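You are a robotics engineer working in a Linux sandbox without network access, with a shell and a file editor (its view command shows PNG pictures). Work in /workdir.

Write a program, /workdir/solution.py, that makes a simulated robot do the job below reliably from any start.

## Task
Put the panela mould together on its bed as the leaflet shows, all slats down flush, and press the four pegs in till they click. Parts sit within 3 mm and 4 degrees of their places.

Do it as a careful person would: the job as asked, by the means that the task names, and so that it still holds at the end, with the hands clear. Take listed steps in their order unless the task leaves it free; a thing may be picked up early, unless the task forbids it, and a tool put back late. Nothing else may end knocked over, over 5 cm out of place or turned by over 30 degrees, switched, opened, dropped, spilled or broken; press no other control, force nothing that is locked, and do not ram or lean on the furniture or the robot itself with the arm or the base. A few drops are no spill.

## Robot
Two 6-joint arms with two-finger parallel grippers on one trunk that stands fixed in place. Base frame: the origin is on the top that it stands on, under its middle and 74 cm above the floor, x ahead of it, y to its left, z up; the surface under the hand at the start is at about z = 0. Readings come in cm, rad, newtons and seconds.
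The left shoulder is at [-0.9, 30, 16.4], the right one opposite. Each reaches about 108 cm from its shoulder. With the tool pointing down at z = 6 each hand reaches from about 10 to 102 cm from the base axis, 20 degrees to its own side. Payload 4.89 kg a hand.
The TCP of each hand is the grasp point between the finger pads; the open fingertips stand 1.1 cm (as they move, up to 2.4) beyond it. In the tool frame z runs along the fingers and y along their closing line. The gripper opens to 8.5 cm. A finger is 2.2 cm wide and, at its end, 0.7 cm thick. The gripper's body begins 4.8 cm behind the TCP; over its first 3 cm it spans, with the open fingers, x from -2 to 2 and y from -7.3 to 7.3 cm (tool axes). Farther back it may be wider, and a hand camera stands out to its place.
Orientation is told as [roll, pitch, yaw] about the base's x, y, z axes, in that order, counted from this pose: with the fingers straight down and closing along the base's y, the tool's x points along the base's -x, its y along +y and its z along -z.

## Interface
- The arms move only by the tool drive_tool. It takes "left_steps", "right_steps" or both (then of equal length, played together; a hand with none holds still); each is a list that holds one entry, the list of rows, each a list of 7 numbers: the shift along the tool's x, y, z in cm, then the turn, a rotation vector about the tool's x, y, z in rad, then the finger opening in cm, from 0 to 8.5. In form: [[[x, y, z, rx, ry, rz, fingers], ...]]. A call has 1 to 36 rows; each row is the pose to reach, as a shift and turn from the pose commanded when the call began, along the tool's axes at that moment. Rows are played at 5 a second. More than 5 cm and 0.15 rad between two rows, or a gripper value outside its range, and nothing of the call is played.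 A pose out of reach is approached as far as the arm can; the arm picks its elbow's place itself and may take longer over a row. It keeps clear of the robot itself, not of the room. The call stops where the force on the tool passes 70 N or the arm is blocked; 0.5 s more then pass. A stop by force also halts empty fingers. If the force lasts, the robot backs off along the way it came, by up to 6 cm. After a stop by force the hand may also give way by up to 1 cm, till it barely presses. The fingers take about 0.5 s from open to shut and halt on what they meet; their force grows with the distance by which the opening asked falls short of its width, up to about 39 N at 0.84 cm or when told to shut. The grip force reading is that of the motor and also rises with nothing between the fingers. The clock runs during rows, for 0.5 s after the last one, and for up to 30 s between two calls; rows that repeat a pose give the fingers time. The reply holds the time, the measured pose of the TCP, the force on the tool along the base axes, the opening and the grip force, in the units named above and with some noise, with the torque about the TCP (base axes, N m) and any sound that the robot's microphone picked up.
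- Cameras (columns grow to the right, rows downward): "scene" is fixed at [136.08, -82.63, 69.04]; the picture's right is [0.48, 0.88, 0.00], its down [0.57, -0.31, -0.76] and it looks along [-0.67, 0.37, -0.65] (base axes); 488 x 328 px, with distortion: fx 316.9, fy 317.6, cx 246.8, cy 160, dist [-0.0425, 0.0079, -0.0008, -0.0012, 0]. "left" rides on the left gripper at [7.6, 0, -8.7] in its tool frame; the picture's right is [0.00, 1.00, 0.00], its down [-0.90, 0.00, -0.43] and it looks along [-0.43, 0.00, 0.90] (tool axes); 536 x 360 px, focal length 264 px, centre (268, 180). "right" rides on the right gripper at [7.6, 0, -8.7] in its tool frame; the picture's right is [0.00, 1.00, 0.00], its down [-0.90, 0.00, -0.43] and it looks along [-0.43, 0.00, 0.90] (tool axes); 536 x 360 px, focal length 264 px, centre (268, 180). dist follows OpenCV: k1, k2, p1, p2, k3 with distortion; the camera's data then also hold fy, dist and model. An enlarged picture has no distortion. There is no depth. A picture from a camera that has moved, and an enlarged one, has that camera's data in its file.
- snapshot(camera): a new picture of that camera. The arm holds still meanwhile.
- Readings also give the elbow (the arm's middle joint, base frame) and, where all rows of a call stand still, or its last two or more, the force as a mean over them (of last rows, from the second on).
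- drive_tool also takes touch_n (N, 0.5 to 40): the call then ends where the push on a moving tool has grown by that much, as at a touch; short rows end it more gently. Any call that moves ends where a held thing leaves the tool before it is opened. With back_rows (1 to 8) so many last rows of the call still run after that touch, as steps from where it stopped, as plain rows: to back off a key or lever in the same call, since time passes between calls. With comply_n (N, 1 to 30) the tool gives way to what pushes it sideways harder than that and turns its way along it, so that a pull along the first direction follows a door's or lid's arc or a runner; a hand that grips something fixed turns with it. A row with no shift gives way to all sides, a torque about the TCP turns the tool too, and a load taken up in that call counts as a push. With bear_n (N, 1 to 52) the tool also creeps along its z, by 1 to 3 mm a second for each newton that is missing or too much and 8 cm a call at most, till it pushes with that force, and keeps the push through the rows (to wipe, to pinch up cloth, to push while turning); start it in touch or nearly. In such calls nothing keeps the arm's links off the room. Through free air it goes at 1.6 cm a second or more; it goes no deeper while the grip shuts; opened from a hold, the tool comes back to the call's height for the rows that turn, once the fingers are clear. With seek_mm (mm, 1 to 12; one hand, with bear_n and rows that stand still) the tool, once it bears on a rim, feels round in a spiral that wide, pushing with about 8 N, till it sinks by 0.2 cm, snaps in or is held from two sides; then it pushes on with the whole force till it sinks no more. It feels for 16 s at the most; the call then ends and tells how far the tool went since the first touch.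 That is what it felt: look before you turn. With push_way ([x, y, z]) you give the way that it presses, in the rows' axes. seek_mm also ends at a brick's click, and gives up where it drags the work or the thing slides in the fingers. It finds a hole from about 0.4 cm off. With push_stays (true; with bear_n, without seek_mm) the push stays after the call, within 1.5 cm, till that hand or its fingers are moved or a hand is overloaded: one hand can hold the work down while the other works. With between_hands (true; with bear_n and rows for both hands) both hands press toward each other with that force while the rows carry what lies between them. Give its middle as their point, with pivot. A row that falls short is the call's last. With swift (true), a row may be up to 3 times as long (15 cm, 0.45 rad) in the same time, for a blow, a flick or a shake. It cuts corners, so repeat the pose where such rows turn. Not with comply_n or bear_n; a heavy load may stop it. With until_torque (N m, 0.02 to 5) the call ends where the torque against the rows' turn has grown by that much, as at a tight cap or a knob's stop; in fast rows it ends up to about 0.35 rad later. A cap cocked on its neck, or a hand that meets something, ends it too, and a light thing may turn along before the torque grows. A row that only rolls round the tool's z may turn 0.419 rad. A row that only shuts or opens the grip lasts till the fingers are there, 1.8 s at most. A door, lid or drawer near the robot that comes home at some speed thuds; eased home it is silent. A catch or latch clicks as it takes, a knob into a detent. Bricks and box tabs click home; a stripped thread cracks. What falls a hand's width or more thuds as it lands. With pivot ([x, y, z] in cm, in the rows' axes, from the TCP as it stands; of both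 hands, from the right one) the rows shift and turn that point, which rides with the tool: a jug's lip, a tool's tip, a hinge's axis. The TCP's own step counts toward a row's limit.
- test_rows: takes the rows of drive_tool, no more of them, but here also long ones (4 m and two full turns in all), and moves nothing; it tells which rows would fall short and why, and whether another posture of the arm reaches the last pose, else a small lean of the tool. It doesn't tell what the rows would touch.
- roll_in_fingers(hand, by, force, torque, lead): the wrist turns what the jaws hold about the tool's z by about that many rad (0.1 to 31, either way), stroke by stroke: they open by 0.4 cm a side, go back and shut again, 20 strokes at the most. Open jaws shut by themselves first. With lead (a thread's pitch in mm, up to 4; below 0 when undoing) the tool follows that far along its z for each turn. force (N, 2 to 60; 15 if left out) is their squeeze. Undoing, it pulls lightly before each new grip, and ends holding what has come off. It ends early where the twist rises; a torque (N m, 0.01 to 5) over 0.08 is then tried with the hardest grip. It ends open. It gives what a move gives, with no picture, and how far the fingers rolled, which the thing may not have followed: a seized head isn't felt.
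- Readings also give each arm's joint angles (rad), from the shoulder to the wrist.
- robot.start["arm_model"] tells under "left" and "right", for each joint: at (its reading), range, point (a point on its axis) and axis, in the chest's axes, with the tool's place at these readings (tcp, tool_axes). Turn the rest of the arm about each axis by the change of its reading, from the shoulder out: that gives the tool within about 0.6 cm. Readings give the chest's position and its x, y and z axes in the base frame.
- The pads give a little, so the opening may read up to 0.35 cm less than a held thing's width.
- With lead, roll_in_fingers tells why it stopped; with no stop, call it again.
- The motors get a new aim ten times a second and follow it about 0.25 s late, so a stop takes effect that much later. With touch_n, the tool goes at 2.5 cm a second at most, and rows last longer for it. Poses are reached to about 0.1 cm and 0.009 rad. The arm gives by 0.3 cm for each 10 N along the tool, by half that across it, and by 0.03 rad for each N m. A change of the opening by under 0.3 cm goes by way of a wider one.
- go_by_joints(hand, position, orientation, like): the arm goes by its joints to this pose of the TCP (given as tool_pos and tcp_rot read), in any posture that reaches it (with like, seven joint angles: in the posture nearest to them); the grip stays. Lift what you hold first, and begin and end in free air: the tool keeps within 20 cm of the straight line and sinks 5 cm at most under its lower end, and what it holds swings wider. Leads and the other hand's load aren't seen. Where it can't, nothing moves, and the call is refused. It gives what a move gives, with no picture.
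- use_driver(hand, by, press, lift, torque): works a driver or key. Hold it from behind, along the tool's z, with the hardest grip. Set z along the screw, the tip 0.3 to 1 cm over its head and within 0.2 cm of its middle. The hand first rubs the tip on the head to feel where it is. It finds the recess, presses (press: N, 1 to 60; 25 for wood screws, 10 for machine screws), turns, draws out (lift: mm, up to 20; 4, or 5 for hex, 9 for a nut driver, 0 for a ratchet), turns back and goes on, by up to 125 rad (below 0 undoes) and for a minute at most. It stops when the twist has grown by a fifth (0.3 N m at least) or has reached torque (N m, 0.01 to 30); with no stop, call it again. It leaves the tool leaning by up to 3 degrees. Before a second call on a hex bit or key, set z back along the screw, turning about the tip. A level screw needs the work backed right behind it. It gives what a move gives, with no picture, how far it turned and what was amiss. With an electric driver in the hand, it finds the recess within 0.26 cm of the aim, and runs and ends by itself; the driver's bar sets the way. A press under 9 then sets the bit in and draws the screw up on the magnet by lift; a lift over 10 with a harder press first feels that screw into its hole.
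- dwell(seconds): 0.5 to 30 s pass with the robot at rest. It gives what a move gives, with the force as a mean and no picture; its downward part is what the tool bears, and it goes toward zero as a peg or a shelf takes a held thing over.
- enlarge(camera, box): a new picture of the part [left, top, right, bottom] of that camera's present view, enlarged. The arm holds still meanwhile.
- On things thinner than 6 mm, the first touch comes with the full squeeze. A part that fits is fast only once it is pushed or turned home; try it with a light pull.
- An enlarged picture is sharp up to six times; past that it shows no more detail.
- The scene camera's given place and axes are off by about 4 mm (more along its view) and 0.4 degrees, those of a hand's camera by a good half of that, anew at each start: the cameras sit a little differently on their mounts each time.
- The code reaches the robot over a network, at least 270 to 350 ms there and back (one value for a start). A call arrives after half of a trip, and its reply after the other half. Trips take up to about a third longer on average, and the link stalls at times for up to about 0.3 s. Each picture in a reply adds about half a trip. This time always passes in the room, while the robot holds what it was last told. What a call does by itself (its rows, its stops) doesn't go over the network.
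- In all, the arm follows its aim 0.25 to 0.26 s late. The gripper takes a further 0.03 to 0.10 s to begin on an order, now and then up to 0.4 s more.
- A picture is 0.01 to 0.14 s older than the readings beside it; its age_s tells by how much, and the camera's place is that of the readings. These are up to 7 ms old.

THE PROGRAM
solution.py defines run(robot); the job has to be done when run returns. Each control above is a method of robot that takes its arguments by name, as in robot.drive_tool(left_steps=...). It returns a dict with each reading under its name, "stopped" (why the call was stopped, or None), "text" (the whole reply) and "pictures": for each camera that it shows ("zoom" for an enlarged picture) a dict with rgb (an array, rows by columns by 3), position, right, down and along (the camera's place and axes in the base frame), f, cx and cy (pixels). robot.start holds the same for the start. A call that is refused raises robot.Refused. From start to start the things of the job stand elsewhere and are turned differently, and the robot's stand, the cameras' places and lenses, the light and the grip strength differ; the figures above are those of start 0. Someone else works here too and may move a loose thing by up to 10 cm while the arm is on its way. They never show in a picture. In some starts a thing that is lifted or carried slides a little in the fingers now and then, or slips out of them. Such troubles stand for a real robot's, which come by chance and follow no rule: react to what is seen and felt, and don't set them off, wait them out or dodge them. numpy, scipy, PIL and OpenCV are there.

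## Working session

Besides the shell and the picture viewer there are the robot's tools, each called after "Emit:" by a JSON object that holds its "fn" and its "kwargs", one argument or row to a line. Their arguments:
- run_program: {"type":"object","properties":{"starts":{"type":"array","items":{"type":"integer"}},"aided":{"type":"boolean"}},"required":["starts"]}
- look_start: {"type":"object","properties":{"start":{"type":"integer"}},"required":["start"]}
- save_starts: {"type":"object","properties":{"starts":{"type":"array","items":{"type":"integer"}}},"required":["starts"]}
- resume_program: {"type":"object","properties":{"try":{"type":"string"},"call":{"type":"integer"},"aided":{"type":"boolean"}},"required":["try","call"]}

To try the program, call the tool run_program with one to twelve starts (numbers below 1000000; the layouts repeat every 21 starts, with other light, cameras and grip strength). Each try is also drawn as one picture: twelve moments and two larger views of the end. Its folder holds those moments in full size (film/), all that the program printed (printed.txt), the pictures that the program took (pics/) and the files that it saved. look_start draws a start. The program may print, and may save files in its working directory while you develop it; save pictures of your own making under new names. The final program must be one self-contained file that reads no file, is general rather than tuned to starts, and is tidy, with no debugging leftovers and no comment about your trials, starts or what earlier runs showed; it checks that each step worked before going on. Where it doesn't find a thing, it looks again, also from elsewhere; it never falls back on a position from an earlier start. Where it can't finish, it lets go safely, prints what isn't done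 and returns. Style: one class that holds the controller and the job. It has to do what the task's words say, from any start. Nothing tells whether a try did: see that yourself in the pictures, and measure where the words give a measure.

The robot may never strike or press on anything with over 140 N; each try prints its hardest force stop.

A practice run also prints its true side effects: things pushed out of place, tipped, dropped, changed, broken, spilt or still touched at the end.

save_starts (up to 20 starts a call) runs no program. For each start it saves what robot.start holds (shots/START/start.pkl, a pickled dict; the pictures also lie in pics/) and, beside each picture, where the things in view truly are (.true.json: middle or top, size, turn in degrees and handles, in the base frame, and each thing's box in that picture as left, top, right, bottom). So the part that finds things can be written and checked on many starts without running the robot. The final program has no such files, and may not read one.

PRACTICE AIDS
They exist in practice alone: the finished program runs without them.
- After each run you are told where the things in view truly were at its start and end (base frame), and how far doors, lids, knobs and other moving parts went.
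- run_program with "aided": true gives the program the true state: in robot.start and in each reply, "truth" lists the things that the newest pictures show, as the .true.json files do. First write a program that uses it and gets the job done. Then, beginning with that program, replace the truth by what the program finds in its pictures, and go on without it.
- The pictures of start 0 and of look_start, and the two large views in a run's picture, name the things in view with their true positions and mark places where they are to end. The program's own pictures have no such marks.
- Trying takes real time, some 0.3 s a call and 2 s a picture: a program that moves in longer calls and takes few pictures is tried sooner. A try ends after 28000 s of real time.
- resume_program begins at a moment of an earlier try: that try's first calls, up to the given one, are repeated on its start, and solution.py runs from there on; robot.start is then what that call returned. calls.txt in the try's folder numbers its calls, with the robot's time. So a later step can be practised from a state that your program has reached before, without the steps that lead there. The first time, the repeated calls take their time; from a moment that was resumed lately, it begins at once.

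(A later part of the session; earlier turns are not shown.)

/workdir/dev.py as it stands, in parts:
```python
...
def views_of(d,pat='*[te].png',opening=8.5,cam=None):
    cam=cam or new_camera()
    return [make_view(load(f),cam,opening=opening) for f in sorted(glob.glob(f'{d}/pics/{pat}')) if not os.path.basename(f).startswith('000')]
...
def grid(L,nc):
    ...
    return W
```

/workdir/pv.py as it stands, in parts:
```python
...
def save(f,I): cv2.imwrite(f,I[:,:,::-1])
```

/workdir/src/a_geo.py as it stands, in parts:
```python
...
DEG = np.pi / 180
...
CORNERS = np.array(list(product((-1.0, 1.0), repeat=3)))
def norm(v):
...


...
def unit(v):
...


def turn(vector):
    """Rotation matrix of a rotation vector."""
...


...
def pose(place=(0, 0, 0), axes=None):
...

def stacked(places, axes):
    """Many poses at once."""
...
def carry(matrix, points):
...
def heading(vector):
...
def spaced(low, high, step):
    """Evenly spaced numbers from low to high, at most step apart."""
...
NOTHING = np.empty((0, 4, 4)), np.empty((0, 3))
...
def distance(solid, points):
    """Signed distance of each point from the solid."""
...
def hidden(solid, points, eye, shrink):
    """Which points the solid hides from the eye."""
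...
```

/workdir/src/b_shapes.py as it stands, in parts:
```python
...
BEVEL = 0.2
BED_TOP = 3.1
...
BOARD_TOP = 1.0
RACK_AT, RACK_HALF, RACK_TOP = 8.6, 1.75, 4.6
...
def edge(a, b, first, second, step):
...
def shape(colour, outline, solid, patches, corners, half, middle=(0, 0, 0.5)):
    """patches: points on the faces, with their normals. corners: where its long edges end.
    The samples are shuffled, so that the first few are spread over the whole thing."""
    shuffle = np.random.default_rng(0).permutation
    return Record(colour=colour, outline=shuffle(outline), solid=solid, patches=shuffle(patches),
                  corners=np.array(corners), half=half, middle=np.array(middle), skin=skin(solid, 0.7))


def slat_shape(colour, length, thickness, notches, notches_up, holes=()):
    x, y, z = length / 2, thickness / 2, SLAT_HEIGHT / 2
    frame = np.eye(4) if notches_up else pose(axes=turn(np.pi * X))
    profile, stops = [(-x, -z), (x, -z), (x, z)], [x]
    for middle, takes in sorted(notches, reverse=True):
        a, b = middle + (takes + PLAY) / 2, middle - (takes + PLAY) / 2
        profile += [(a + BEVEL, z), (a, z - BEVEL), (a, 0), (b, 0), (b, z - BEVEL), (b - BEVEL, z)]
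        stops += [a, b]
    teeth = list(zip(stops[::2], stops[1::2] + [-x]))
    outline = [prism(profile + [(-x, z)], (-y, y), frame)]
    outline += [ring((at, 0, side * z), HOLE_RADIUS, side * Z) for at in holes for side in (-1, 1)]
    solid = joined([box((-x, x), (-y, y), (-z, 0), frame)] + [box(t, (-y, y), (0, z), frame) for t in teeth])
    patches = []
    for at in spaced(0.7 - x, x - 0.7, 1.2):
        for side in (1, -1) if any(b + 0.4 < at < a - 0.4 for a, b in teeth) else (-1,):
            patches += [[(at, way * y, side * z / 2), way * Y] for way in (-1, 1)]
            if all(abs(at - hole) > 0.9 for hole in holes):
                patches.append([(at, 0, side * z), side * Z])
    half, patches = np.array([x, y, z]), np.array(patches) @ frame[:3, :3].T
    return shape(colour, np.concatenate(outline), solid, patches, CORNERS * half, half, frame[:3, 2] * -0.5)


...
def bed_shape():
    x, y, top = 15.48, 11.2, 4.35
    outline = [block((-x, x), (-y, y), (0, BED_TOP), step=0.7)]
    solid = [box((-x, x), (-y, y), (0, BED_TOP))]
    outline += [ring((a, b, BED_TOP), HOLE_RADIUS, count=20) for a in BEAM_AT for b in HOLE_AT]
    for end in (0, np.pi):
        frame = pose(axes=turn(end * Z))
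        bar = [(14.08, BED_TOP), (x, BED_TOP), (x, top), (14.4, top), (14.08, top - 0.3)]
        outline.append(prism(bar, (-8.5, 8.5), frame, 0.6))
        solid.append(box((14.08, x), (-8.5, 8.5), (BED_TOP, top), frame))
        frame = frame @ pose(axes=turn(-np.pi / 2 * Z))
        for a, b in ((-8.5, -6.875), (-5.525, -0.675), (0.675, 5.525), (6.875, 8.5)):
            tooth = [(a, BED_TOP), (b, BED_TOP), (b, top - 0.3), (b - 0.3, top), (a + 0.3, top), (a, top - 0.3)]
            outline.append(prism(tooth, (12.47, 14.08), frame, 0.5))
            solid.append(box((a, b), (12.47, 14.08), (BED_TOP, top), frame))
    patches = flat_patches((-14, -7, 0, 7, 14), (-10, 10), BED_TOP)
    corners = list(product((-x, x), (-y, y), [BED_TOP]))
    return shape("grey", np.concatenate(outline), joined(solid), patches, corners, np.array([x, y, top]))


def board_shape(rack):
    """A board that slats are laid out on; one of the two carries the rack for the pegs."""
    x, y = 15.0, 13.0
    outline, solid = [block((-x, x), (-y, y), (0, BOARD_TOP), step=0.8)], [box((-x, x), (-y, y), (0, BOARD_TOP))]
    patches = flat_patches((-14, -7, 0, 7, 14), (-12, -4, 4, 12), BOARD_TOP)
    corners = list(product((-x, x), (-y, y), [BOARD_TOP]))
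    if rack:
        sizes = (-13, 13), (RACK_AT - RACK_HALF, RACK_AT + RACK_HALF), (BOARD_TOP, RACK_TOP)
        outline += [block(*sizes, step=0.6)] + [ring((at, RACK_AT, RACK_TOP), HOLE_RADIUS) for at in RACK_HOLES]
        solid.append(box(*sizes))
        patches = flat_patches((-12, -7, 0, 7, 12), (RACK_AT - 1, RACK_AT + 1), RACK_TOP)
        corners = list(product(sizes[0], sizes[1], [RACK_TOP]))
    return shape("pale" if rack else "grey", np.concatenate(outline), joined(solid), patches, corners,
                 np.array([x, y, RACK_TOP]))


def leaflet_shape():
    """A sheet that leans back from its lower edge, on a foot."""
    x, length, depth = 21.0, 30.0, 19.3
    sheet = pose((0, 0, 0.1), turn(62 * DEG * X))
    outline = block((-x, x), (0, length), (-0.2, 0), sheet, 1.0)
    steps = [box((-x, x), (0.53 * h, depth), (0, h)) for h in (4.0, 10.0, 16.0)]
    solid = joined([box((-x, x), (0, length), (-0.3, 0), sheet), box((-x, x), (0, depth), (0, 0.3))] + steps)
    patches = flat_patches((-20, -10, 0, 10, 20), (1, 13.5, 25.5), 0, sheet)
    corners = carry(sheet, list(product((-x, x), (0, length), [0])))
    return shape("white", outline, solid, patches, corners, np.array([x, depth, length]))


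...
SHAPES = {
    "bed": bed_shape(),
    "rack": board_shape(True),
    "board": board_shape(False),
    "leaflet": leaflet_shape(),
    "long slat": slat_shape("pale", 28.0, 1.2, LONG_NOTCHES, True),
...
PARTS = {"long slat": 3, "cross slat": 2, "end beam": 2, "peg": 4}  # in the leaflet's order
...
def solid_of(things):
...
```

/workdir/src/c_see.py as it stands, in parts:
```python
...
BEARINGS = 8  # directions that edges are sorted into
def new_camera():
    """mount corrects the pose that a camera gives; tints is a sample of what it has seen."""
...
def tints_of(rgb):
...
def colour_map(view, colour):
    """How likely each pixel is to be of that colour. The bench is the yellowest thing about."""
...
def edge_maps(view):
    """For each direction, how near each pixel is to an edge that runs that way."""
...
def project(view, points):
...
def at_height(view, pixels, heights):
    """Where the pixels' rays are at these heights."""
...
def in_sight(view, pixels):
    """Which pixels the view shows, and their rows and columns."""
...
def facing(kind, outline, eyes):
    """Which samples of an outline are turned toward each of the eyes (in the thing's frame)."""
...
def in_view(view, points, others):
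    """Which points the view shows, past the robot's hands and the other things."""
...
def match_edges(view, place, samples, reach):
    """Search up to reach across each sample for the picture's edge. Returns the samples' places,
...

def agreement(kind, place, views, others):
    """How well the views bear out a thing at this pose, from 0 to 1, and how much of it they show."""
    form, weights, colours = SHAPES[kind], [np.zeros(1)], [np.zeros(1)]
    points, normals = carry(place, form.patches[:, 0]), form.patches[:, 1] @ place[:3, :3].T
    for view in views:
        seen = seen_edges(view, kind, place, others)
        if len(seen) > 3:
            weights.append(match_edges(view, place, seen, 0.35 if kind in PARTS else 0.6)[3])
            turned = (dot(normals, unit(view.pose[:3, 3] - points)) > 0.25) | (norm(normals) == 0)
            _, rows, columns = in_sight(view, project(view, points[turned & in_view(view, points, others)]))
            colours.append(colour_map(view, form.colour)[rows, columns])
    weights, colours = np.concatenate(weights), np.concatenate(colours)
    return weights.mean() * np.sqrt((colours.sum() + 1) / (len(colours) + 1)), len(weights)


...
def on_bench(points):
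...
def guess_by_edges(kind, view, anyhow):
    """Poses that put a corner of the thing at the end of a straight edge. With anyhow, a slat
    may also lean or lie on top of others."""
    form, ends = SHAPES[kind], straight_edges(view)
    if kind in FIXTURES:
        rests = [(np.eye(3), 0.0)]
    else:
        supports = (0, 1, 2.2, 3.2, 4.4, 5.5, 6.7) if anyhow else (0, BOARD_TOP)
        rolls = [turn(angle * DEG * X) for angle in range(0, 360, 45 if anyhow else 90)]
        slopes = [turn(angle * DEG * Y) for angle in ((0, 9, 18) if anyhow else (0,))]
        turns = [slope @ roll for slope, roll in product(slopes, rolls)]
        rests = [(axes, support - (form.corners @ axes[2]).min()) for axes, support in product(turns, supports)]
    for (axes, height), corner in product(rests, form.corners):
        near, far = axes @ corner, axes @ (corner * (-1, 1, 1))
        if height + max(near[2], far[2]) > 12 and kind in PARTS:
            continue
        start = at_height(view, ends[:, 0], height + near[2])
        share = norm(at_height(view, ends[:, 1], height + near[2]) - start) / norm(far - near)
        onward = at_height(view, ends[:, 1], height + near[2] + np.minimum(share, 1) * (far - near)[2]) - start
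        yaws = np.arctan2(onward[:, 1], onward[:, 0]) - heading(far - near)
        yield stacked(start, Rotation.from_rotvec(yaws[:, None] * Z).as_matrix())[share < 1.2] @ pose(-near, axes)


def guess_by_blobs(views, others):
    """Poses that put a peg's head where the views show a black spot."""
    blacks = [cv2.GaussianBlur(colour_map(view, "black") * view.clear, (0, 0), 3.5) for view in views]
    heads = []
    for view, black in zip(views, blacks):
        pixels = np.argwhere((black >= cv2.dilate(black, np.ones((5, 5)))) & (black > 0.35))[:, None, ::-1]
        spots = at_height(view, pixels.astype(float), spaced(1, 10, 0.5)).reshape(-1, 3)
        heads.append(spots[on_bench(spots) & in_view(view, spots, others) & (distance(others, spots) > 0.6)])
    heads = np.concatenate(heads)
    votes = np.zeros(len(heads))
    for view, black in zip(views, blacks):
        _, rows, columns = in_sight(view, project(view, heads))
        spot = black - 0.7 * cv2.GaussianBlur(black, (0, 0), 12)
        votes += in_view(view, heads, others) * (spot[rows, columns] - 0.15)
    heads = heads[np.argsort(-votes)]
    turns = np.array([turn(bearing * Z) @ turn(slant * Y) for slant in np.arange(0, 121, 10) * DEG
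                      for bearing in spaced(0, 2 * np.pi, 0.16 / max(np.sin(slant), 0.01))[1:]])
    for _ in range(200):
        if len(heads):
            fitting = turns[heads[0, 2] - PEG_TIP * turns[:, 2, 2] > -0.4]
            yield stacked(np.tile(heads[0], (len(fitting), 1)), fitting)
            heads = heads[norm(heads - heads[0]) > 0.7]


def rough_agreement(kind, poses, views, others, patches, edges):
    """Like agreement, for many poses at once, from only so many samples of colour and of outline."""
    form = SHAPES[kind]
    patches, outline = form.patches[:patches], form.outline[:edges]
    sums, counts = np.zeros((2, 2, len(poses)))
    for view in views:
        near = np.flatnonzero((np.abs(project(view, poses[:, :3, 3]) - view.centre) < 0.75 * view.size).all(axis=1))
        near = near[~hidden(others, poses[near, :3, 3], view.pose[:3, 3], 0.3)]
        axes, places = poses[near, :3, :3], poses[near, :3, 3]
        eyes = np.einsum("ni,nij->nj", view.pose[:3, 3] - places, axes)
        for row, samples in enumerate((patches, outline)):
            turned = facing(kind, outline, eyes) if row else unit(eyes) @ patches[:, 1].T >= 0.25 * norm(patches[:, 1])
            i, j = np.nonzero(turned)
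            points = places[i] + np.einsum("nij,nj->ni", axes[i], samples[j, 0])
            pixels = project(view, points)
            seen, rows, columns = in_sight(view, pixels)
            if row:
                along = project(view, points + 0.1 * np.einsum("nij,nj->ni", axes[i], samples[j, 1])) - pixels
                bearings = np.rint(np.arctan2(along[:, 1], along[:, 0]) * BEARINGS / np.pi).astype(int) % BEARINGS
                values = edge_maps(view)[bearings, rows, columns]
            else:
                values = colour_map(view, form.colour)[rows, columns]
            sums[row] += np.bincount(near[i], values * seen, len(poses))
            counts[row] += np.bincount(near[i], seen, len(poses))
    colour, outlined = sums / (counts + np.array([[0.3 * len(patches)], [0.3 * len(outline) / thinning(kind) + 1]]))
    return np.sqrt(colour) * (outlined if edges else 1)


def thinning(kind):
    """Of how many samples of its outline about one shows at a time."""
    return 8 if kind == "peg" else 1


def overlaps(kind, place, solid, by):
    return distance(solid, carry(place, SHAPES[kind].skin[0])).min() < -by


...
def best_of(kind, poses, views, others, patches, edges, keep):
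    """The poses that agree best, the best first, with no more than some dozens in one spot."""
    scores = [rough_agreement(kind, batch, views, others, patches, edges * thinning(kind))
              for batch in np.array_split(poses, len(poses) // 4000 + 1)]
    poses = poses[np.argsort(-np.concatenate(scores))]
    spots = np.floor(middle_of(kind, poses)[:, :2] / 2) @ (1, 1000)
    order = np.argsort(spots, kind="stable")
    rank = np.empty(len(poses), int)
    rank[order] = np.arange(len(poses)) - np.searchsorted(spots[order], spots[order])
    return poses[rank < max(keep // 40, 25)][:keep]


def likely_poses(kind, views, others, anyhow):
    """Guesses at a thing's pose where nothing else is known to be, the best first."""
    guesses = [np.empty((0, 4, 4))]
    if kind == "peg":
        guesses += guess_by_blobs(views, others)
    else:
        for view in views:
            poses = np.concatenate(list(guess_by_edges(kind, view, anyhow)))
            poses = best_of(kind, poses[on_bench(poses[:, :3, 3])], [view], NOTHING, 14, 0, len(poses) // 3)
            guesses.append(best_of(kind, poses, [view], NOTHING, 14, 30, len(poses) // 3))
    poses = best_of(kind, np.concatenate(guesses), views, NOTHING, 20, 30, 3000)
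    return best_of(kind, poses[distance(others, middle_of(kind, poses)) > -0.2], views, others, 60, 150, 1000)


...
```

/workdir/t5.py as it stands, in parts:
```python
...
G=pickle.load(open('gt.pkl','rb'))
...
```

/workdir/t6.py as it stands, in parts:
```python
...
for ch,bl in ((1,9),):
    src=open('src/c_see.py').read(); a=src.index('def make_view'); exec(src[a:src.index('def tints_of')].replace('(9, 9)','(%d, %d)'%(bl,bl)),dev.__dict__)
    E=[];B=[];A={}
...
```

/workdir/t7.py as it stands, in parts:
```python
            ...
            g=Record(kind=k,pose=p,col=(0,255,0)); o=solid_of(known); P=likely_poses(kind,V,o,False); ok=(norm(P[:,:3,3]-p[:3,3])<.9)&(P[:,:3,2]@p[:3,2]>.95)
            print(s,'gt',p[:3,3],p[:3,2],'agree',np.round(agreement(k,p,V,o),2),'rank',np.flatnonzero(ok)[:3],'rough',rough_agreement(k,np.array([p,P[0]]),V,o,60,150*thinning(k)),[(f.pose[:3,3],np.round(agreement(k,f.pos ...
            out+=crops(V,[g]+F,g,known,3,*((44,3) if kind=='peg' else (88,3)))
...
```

View /workdir/v/m.png

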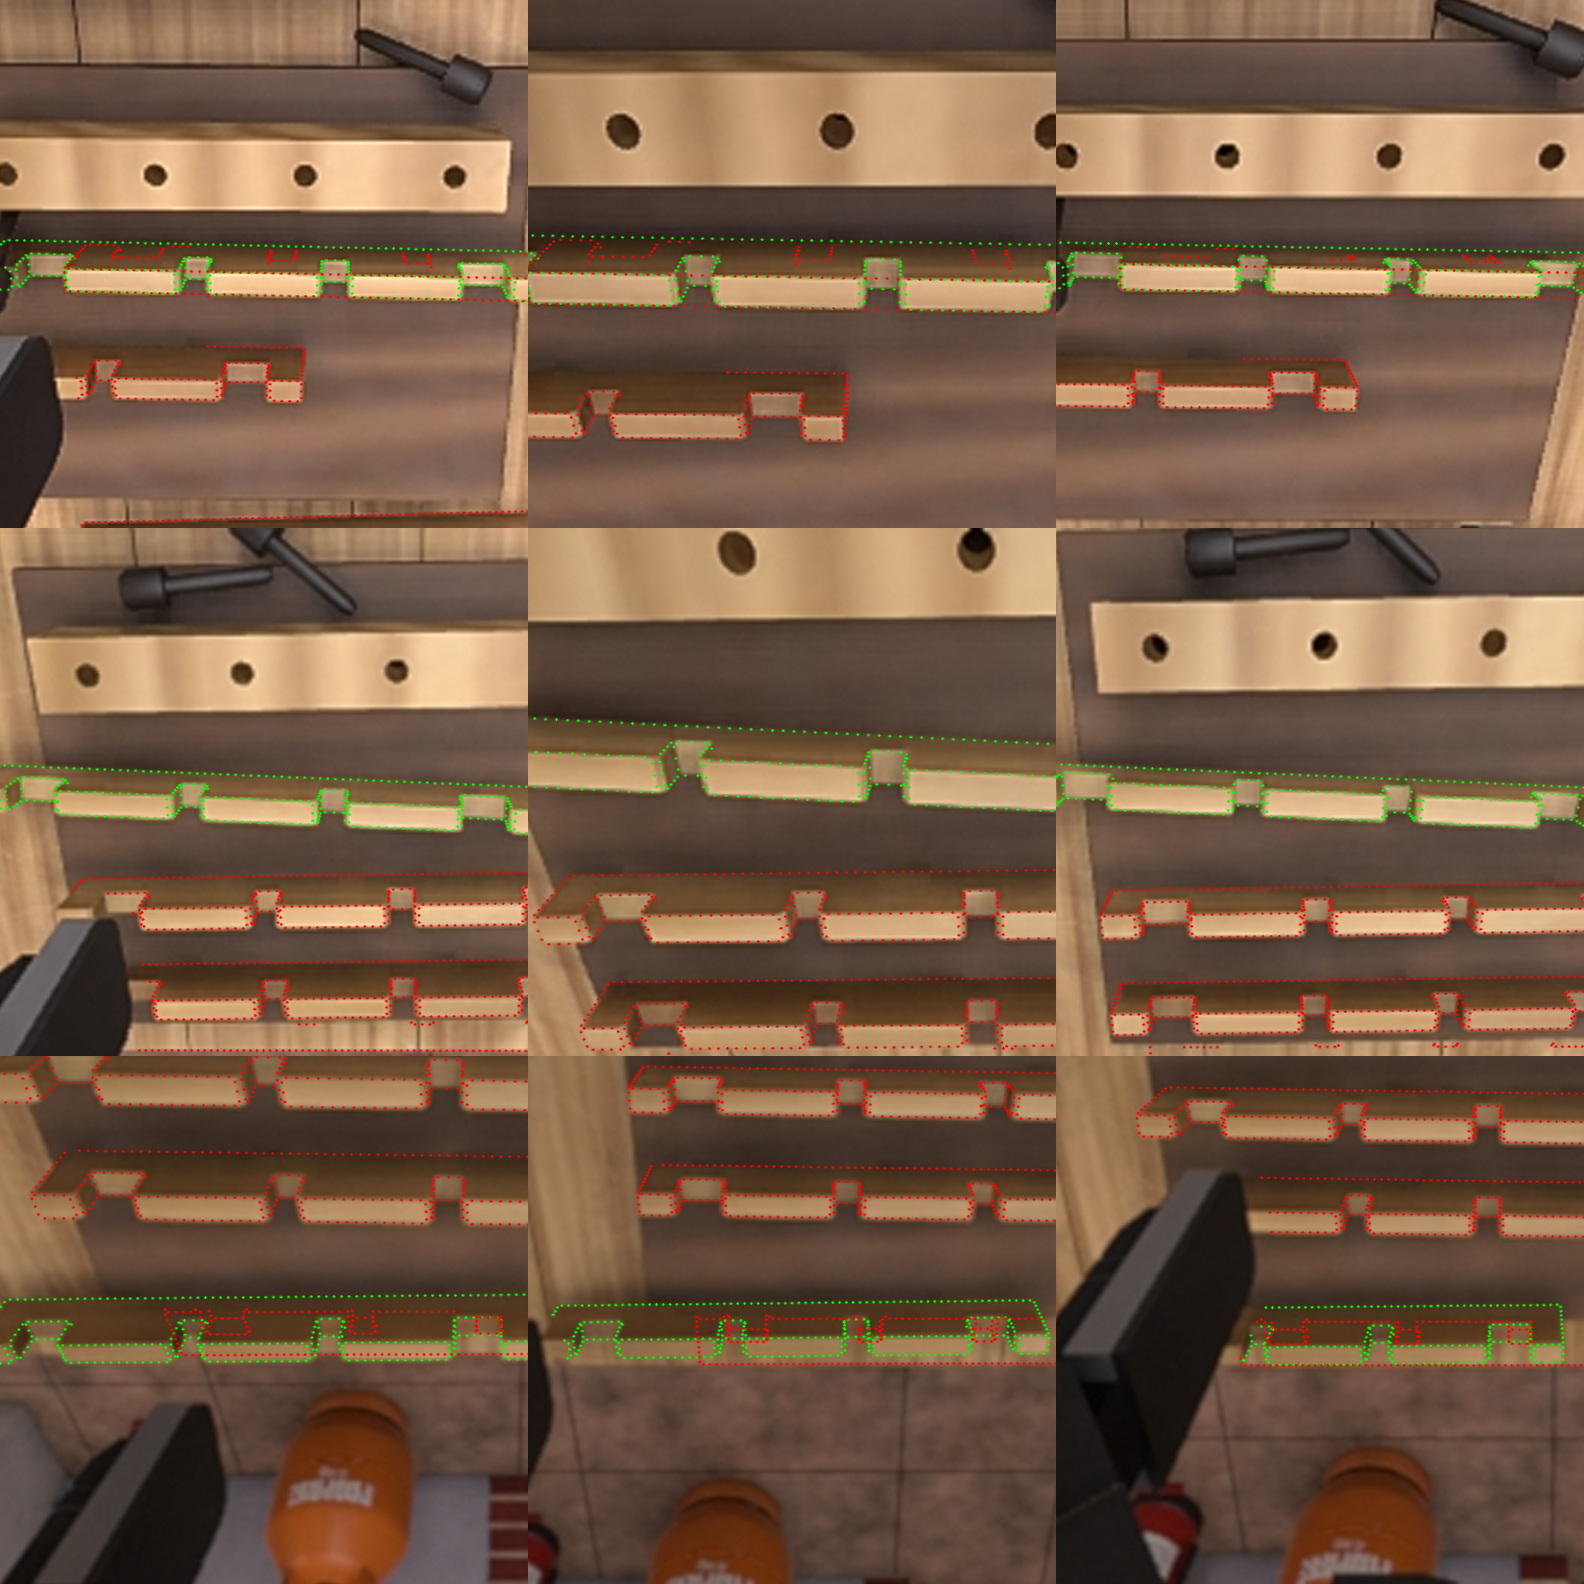

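```bash
cd /workdir && cat > t8.py <<'EOF'
from t5 import *
out=[]
for s in (2,11,13):
    cam=new_camera();cam.mount=G[s][0];V=views_of(f'data/{s}','*right.png',cam=cam); v=V[5]; T=tints_of(v.rgb)
    bench=np.median(cam.tints[cam.tints@(1,0,3)>np.percentile(cam.tints@(1,0,3),84)],0);T=T-bench
    g=lambda a:cv2.cvtColor(np.clip(a*255,0,255).astype(np.uint8),8)[40:260,80:400]
    b=colour_map(v,'black')
    out+=[v.rgb[40:260,80:400],g(b),g(-T[...,0]/2),g(.5+T[...,1]*2),g(.7+T[...,2]*2)]
save('v/m.png',grid(out,5))
EOF
python t8.py
```

```text
(no output)
```

View /workdir/v/m.png

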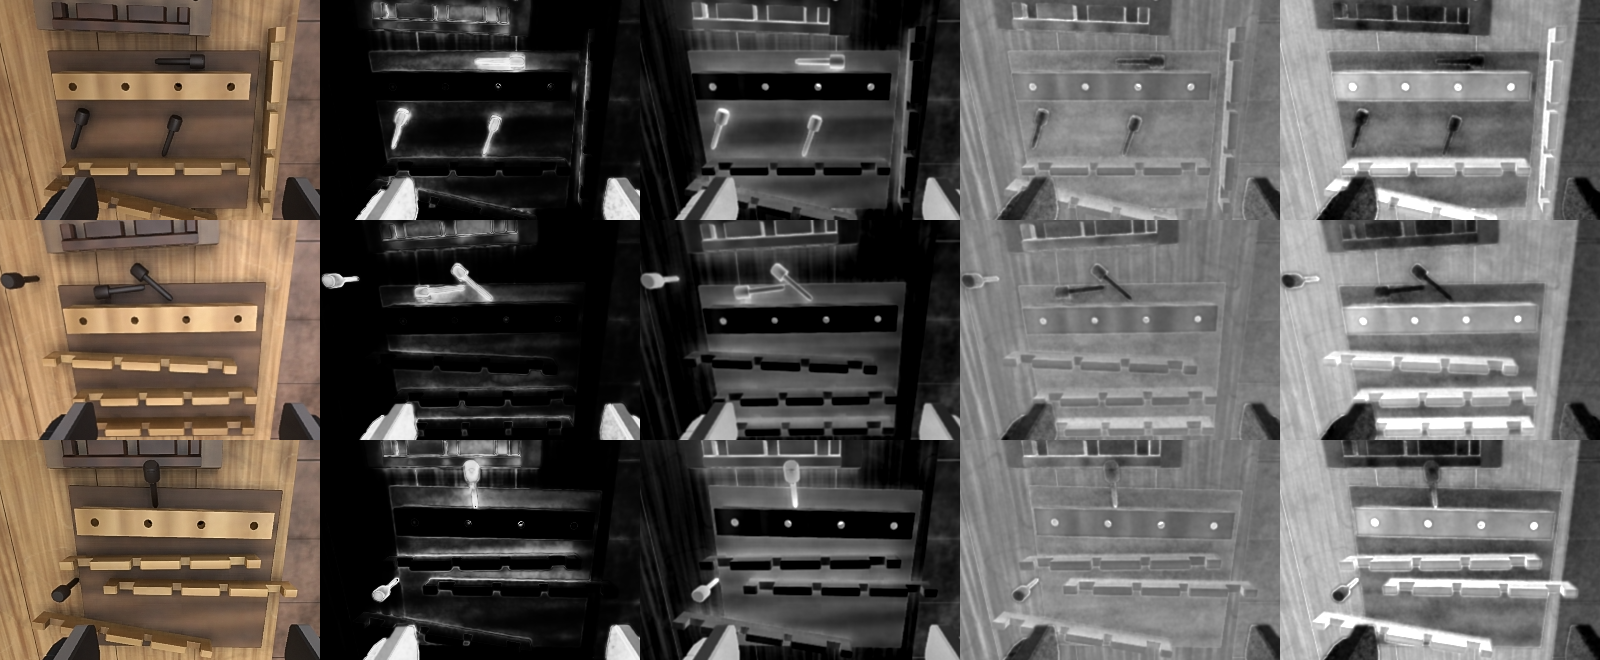

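```bash
cd /workdir && python - <<'EOF'
s=open('src/b_shapes.py').read()
s=s.replace('''    return shape(colour, np.concatenate(outline), solid, patches, CORNERS * half, half, frame[:3, 2] * -0.5)
''','''    corners = [(-x, side, -z) for side in (-y, y)] + [(b - BEVEL * (b == -x) + BEVEL, side, z)
                                                      for _, b in teeth for side in (-y, y)]
    return shape(colour, np.concatenate(outline), solid, patches, carry(frame, corners), half, frame[:3, 2] * -0.5)
''').replace("corners: where its long edges end.","corners: where edges along x begin.")
s=s.replace("corners = list(product((-x, x), (-y, y), [BED_TOP]))","corners = list(product([-x], (-y, y), [BED_TOP]))").replace("corners = list(product((-x, x), (-y, y), [BOARD_TOP]))","corners = list(product([-x], (-y, y), [BOARD_TOP]))")
s=s.replace("corners = list(product(sizes[0], sizes[1], [RACK_TOP]))","corners = list(product([-13], sizes[1], [RACK_TOP]))").replace("list(product((-x, x), (0, length), [0]))","list(product([-x], (0, length), [0]))")
open('src/b_shapes.py','w').write(s)
s=open('src/c_see.py').read()
a=s.index('        rests = [(axes, support - ('); b=s.index('def guess_by_blobs')
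s=s[:a]+'''        rests = [(axes, support + form.half @ np.abs(axes[2])) for axes, support in product(turns, supports)]
    for (axes, height), corner, end in product(rests, form.corners, (1, -1)):
        near, far = axes @ (corner * (end, 1, 1)), axes @ (end * form.half[0], *corner[1:])
        if kind in PARTS and (height + max(near[2], far[2]) > 12 or near[2] < (axes @ form.corners[0]).min() - 99):
            continue
        start = at_height(view, ends[:, 0], height + near[2])
        share = norm(at_height(view, ends[:, 1], height + near[2]) - start) / norm(far - near)
        onward = at_height(view, ends[:, 1], height + near[2] + np.minimum(share, 1) * (far - near)[2]) - start
        yaws = np.arctan2(onward[:, 1], onward[:, 0]) - heading(far - near)
        yield stacked(start, Rotation.from_rotvec(yaws[:, None] * Z).as_matrix())[share < 1.2] @ pose(-near, axes)


'''.replace(" or near[2] < (axes @ form.corners[0]).min() - 99","").replace("(height + max(near[2], far[2]) > 12)","height + max(near[2], far[2]) > 12")+s[b:]
s=s.replace('''        rolls = [turn(angle * DEG * X) for angle in range(0, 360, 45 if anyhow else 90)]
        slopes = [turn(angle * DEG * Y) for angle in ((0, 9, 18) if anyhow else (0,))]
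''','''        rolls = [turn(angle * DEG * X) for angle in range(0, 181, 45 if anyhow else 90)]
        slopes = [turn(angle * DEG * Y) for angle in ((-18, -9, 0, 9, 18) if anyhow else (0,))]
''')
s=s.replace('''        pixels = np.argwhere((black >= cv2.dilate(black, np.ones((5, 5)))) & (black > 0.35))[:, None, ::-1]
        spots = at_height(view, pixels.astype(float), spaced(1, 10, 0.5)).reshape(-1, 3)
        heads.append(spots[on_bench(spots) & in_view(view, spots, others) & (distance(others, spots) > 0.6)])
    heads = np.concatenate(heads)
    votes = np.zeros(len(heads))
    for view, black in zip(views, blacks):
        _, rows, columns = in_sight(view, project(view, heads))
        spot = black - 0.7 * cv2.GaussianBlur(black, (0, 0), 12)
        votes += in_view(view, heads, others) * (spot[rows, columns] - 0.15)
    heads = heads[np.argsort(-votes)]
''','''        pixels = np.argwhere((black >= 0.9 * cv2.dilate(black, np.ones((9, 9))))[::4, ::4] & (black[::4, ::4] > 0.45))
        spots = at_height(view, 4.0 * pixels[:, None, ::-1], spaced(1, 10, 0.5)).reshape(-1, 3)
        heads.append(spots[on_bench(spots)])
    heads = np.concatenate(heads)
    heads = heads[np.unique(np.floor(heads / 0.5) @ (1, 1e3, 1e6), return_index=True)[1]]
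    heads = heads[distance(others, heads) > 0.6]
    votes = np.zeros(len(heads))
    for view, black in zip(views, blacks):
        _, rows, columns = in_sight(view, project(view, heads))
        votes += in_view(view, heads, others) * (black[rows, columns] - 0.45)
    heads = heads[np.argsort(-votes)][:np.sum(votes > 0)]
''').replace("for _ in range(200):","for _ in range(400):").replace("heads[norm(heads - heads[0]) > 0.7]","heads[norm(heads - heads[0]) > 0.8]")
s=s.replace('''        guesses += guess_by_blobs(views, others)
''','''        poses = np.concatenate(guesses + list(guess_by_blobs(views, others)))
        guesses.append(best_of(kind, poses, views, NOTHING, 10, 0, 12000))
''')
# long and cross edges count alike
s=s.replace('''    form, weights, colours = SHAPES[kind], [np.zeros(1)], [np.zeros(1)]
''','''    form, sums, counts = SHAPES[kind], np.zeros(3), np.zeros(3)
''').replace('''            weights.append(match_edges(view, place, seen, 0.35 if kind in PARTS else 0.6)[3])
''','''            weights = match_edges(view, place, seen, 0.35 if kind in PARTS else 0.6)[3]
''').replace('''            colours.append(colour_map(view, form.colour)[rows, columns])
    weights, colours = np.concatenate(weights), np.concatenate(colours)
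    return weights.mean() * np.sqrt((colours.sum() + 1) / (len(colours) + 1)), len(weights)
''','''            along = lengthwise(kind, seen)
            values = weights[along], weights[~along], colour_map(view, form.colour)[rows, columns]
            sums, counts = sums + [some.sum() for some in values], counts + [len(some) for some in values]
    DBG[:]=(sums + 0.5) / (counts + 1)
    return np.sqrt(((sums + 0.5) / (counts + 1)).prod()), counts[:2].sum()
''').replace('''def agreement(''','''def lengthwise(kind, samples):
    return np.abs(samples[:, 1, 2 if kind == "peg" else 0]) > 0.9


def agreement(''').replace('''    """How well the views bear out a thing at this pose, from 0 to 1, and how much of it they show."""''','''    """How well the views bear out a thing at this pose, from 0 to 1, and how much of it they show.
    Its long edges, its other edges and its colour all have to be there."""''')
a=s.index('def rough_agreement'); b=s.index('def thinning')
s=s[:a]+'''def rough_agreement(kind, poses, views, others, patches, edges):
    """Like agreement, for many poses at once, from only so many samples of colour and of each sort of edge."""
    form, along = SHAPES[kind], lengthwise(kind, SHAPES[kind].outline)
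    edges *= 8 if kind == "peg" else 1  # few of a peg's samples are on its silhouette at a time
    sets = form.patches[:patches], form.outline[along][:edges], form.outline[~along][:edges]
    sums, counts = np.zeros((2, 3, len(poses)))
    for view in views:
        near = np.flatnonzero((np.abs(project(view, poses[:, :3, 3]) - view.centre) < 0.75 * view.size).all(axis=1))
        near = near[~hidden(others, poses[near, :3, 3], view.pose[:3, 3], 0.3)]
        axes, places = poses[near, :3, :3], poses[near, :3, 3]
        eyes = np.einsum("ni,nij->nj", view.pose[:3, 3] - places, axes)
        for row, samples in enumerate(sets):
            turned = facing(kind, samples, eyes) if row else unit(eyes) @ samples[:, 1].T >= 0.25 * norm(samples[:, 1])
            i, j = np.nonzero(turned)
            points = places[i] + np.einsum("nij,nj->ni", axes[i], samples[j, 0])
            pixels = project(view, points)
            seen, rows, columns = in_sight(view, pixels)
            if row:
                way = project(view, points + 0.1 * np.einsum("nij,nj->ni", axes[i], samples[j, 1])) - pixels
                bearings = np.rint(np.arctan2(way[:, 1], way[:, 0]) * BEARINGS / np.pi).astype(int) % BEARINGS
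                values = edge_maps(view)[bearings, rows, columns]
            else:
                values = colour_map(view, form.colour)[rows, columns]
            sums[row] += np.bincount(near[i], values * seen, len(poses))
            counts[row] += np.bincount(near[i], seen, len(poses))
    return ((sums + 0.2) / (counts + 0.2 * patches + 1)).prod(axis=0)


'''+s[s.index('def overlaps'):]
s=s.replace("edges * thinning(kind))","edges)").replace("[view], NOTHING, 14, 30,","[view], NOTHING, 14, 16,").replace("views, NOTHING, 20, 30, 3000)","views, NOTHING, 20, 20, 3000)").replace("views, others, 60, 150, 1000)","views, others, 40, 80, 1000)")
s+="DBG=np.zeros(3)\n"
open('src/c_see.py','w').write(s)
s=open('t7.py').read()
s=s.replace("60,150*thinning(k)","40,80").replace("'rank'","DBG.copy(),'rank'")
open('t7.py','w').write(s)
EOF
export OMP_NUM_THREADS=1 OPENBLAS_NUM_THREADS=1; python t4.py 0 2 4 6 8 10 12 14 16 18 20 > o1.txt 2>&1 & python t4.py 1 3 5 7 9 11 13 15 17 19 > o2.txt 2>&1; wait; cat o1.txt o2.txt | sed 's/\[[0-9]s\]//g'
```

```text
Still running in the background as job /tmp/bash_jobs.1000/d07fe40de709 (pid 2908).
```

```bash
cat /tmp/bash_jobs.1000/d07fe40de709/stdout
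```

```text
0 bed 0.66 | rack 0.76 | boar 0.56 | leaf 0.69 | long[16s] 0.61 0.60 0.60 | cros[10s] 0.67 0.63 | end [10s] 0.76 0.70 | peg[10s] 0.58 0.65 0.50 -0.32x 0.63
2 bed 0.68 | rack 0.73 | boar 0.54 | leaf 0.65 | long[15s] 0.56 0.57 0.56 | cros 0.67 0.68 | end [10s] 0.74 0.75 | peg 0.70 0.60 0.44!(1.4,16) -0.28x -0.30x -0.25x -0.37x -0.37x MISSING
4 bed 0.55 | rack 0.68 | boar 0.59 | leaf 0.73 | long[15s] 0.45 0.47 0.49 -0.11x -0.06x -0.17x -0.20x | cros 0.60 0.59 | end  0.68 0.73 | peg -0.34!(0.2,16) 0.54 0.51 -0.00!(0.5,27) -0.00!(0.7,53) -0.26!(0.5,44) -0.18x -0.36x MISSING
6 bed 0.59 | rack 0.74 | boar 0.60 | leaf 0.70 | long[14s] 0.59 0.54 0.52 | cros 0.65 0.67 | end  0.72 0.76 | peg[10s] 0.56 0.63 -0.18x -0.40x -0.35x -0.37x -0.28x -0.29x MISSING
8 bed 0.63 | rack 0.77 | boar 0.62 | leaf 0.77 | long[17s] 0.63 0.60 0.50 -0.21x -0.00!(1.9,4) -0.19x -0.19x | cros 0.72 0.62 | end [11s] 0.71 0.73 | peg[10s] 0.58 0.52 0.63 -0.28!(1.0,69) -0.13x -0.17x 0.44!(74.3,61) -0.41x
10 bed 0.64 | rack 0.74 | boar 0.61 | leaf 0.79 | long[18s] 0.50 0.50 0.52 -0.00x -0.32x -0.00x -0.00x | cros 0.60 0.64 | end  0.63 0.65 | peg[10s] 0.47 -0.22x 0.53 -0.36x -0.26!(0.2,43) 0.41!(70.1,60) -0.32x -0.34x MISSING
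12 bed 0.64 | rack 0.73 | boar 0.64 | leaf 0.73 | long[17s] 0.59 0.50 0.49 -0.33x -0.48x -0.00x -0.00x | cros 0.68 0.65 | end  0.72 0.77 | peg 0.68 0.63 0.65 0.61
14 bed 0.61 | rack 0.70 | boar 0.51 | leaf 0.68 | long[14s] 0.48 0.49 -0.45 -0.13!(1.2,179) 0.46!(4.1,88) -0.11!(1.1,177) -0.27x | cros 0.59 0.51 | end [11s] 0.72 0.47!(0.4,11) -0.00x -0.00x -0.06x -0.00x | peg 0.65 0.55 -0.00!(0.7,30) 0.40!(61.4,62) -0.22x -0.37x -0.33x -0.30x MISSING
16 bed[11s] 0.47 -0.18x -0.13x -0.15x -0.14x | rack 0.75 | boar 0.56 | leaf 0.63 | long[13s] 0.54 0.59 0.54 | cros 0.68 0.64 | end  0.73 0.78 | peg 0.58 0.61 0.53 0.60
18 bed 0.55 | rack 0.73 | boar 0.59 | leaf 0.76 | long[12s] 0.54 0.57 0.53 | cros 0.61 0.63 | end  0.70 0.68 | peg[10s] 0.58 0.55 0.57 0.49 -0.00!(0.7,72) -0.19!(1.9,49) -0.00!(1.1,30) -0.44x
20 bed 0.67 | rack 0.75 | boar -0.50x 0.55 | leaf 0.67 | long[15s] 0.60 0.59 0.60 | cros[10s] 0.69 0.69 | end [10s] 0.71 0.78 | peg 0.54 -0.31!(1.8,46) 0.53!(0.3,27) -0.38x -0.38x -0.27x -0.39x -0.29x MISSING
1 bed 0.64 | rack 0.76 | boar 0.51!(38.5,89) | leaf 0.71 | long[16s] 0.57 0.59 0.62 | cros[10s] 0.69 0.68 | end [11s] 0.76 0.77 | peg 0.70 0.68!(0.4,10) 0.58 0.63
3 bed[10s] -0.39 -0.17x -0.18x -0.13x -0.15x MISSING | rack 0.43 -0.00x -0.00x -0.00x -0.00x | boar -0.42 -0.34x -0.33x 0.46!(33.7,88) -0.32x | leaf 0.56 | long[15s] 0.42 0.43 0.42 -0.18!(2.0,178) -0.23x -0.00x -0.00x | cros[11s] -0.32!(0.2,15) 0.65 -0.32x -0.35x -0.29x 0.57!(13.2,51) | end [13s] 0.76 -0.00 -0.22x -0.17x -0.16x -0.00x MISSING | peg 0.47 0.63 0.62 -0.39x -0.37x -0.41x 0.45!(66.3,156) -0.00x
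5 bed 0.59 | rack 0.70 | boar 0.56 | leaf 0.74 | long[16s] 0.55 0.54 0.50 -0.31x -0.33x -0.33x -0.00x | cros 0.62 0.60 | end  0.72 0.71 | peg 0.56 -0.35!(1.1,10) 0.43!(61.5,62) 0.42!(63.9,60) -0.24x -0.37x -0.28x -0.17x MISSING
7 bed[12s] 0.49 -0.10x -0.12x -0.13x -0.14x | rack 0.69 | boar -0.00x 0.47 -0.41x -0.00x -0.30x | leaf 0.69 | long[14s] 0.47 0.47 0.48 -0.12x -0.26x -0.00!(1.4,178) -0.20x | cros 0.60 0.55 | end  0.71 0.63 | peg 0.53 0.52 -0.38x 0.42!(61.5,48) -0.40x -0.35x -0.38x -0.37x MISSING
9 bed[13s] 0.47 -0.14x -0.13x -0.12x -0.13x | rack 0.71 | boar 0.56 | leaf 0.65 | long[16s] 0.46 0.51 0.65 -0.09x -0.21x -0.12!(1.2,178) -0.17x | cros 0.63 0.53 | end  0.71 0.68 | peg 0.60 0.54 0.49!(55.4,122) -0.00x -0.36x -0.33x -0.32x -0.29x MISSING
11 bed 0.65 | rack 0.74 | boar 0.62 | leaf 0.65 | long[14s] 0.54 0.56 0.52 | cros 0.62 0.61 | end  0.74 0.71 | peg[10s] 0.61 0.46 0.59 -0.23!(1.3,3) -0.24!(0.1,26) -0.40x 0.40!(61.9,60) -0.37x
13 bed 0.61 | rack 0.72 | boar -0.49x 0.59 | leaf 0.71 | long[14s] 0.61 0.61 0.58 | cros 0.69 0.68 | end [10s] 0.74 0.75 | peg 0.60 0.46 0.59 0.62 -0.40x -0.36x -0.29x -0.40x
15 bed 0.61 | rack 0.73 | boar -0.47x 0.53 | leaf 0.71 | long[17s] 0.52 0.52 0.48 -0.28x -0.31x -0.33x -0.00x | cros 0.65 0.59 | end  0.67 0.69 | peg 0.57 0.55 0.59 0.58
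17 bed 0.63 | rack 0.74 | boar 0.57 | leaf 0.67 | long[13s] 0.55 0.55 0.57 | cros 0.65 0.66 | end  0.74 0.73!(0.4,10) | peg 0.57 0.69 -0.00!(1.6,40) -0.40x -0.36x -0.37x -0.29x -0.35x MISSING
19 bed 0.57 | rack 0.72 | boar -0.46x -0.34x 0.55 | leaf 0.64 | long[17s] 0.57 0.58 0.58 | cros[10s] 0.68 0.69 | end [11s] 0.74 0.71 | peg 0.59 0.63 0.61 0.50 -0.00!(0.9,36) -0.40x -0.00!(1.4,23) -0.42x
```

```bash
cd /workdir && cat > t9.py <<'EOF'
from t7 import *
out=[]
for s in (5,7,9):
    cam=new_camera();cam.mount=G[s][0];V=views_of(f'data/{s}','*right.png',cam=cam)
    known=[Record(kind=k,pose=p) for k,p,t in G[s][1] if k!='peg']; o=solid_of(known)
    H=np.array([g[0,:3,3] for g in guess_by_blobs(V,o) if len(g)]); print(s,len(H),[ (int(norm(H-p[:3,3]).argmin()),round(norm(H-p[:3,3]).min(),2)) for k,p,t in G[s][1] if k=='peg'])
    row=[]
    for v in (V[0],V[2],V[5]):
        I=(v.rgb*.6+colour_map(v,'black')[...,None]*100).astype(np.uint8)
        for p in project(v,H): cv2.circle(I,tuple(np.clip(p,-99,999).astype(int)),1,(0,255,0),-1)
        out.append(I)
save('v/m.png',grid(out,3))
EOF
export OMP_NUM_THREADS=1 OPENBLAS_NUM_THREADS=1; python t9.py
```

```text
5 400 [(6, np.float64(0.5)), (60, np.float64(0.46)), (2, np.float64(0.52)), (151, np.float64(0.22))]
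7 400 [(14, np.float64(0.07)), (268, np.float64(0.39)), (17, np.float64(0.51)), (0, np.float64(0.47))]
9 400 [(28, np.float64(0.24)), (245, np.float64(0.36)), (14, np.float64(0.51)), (312, np.float64(3.53))]
```

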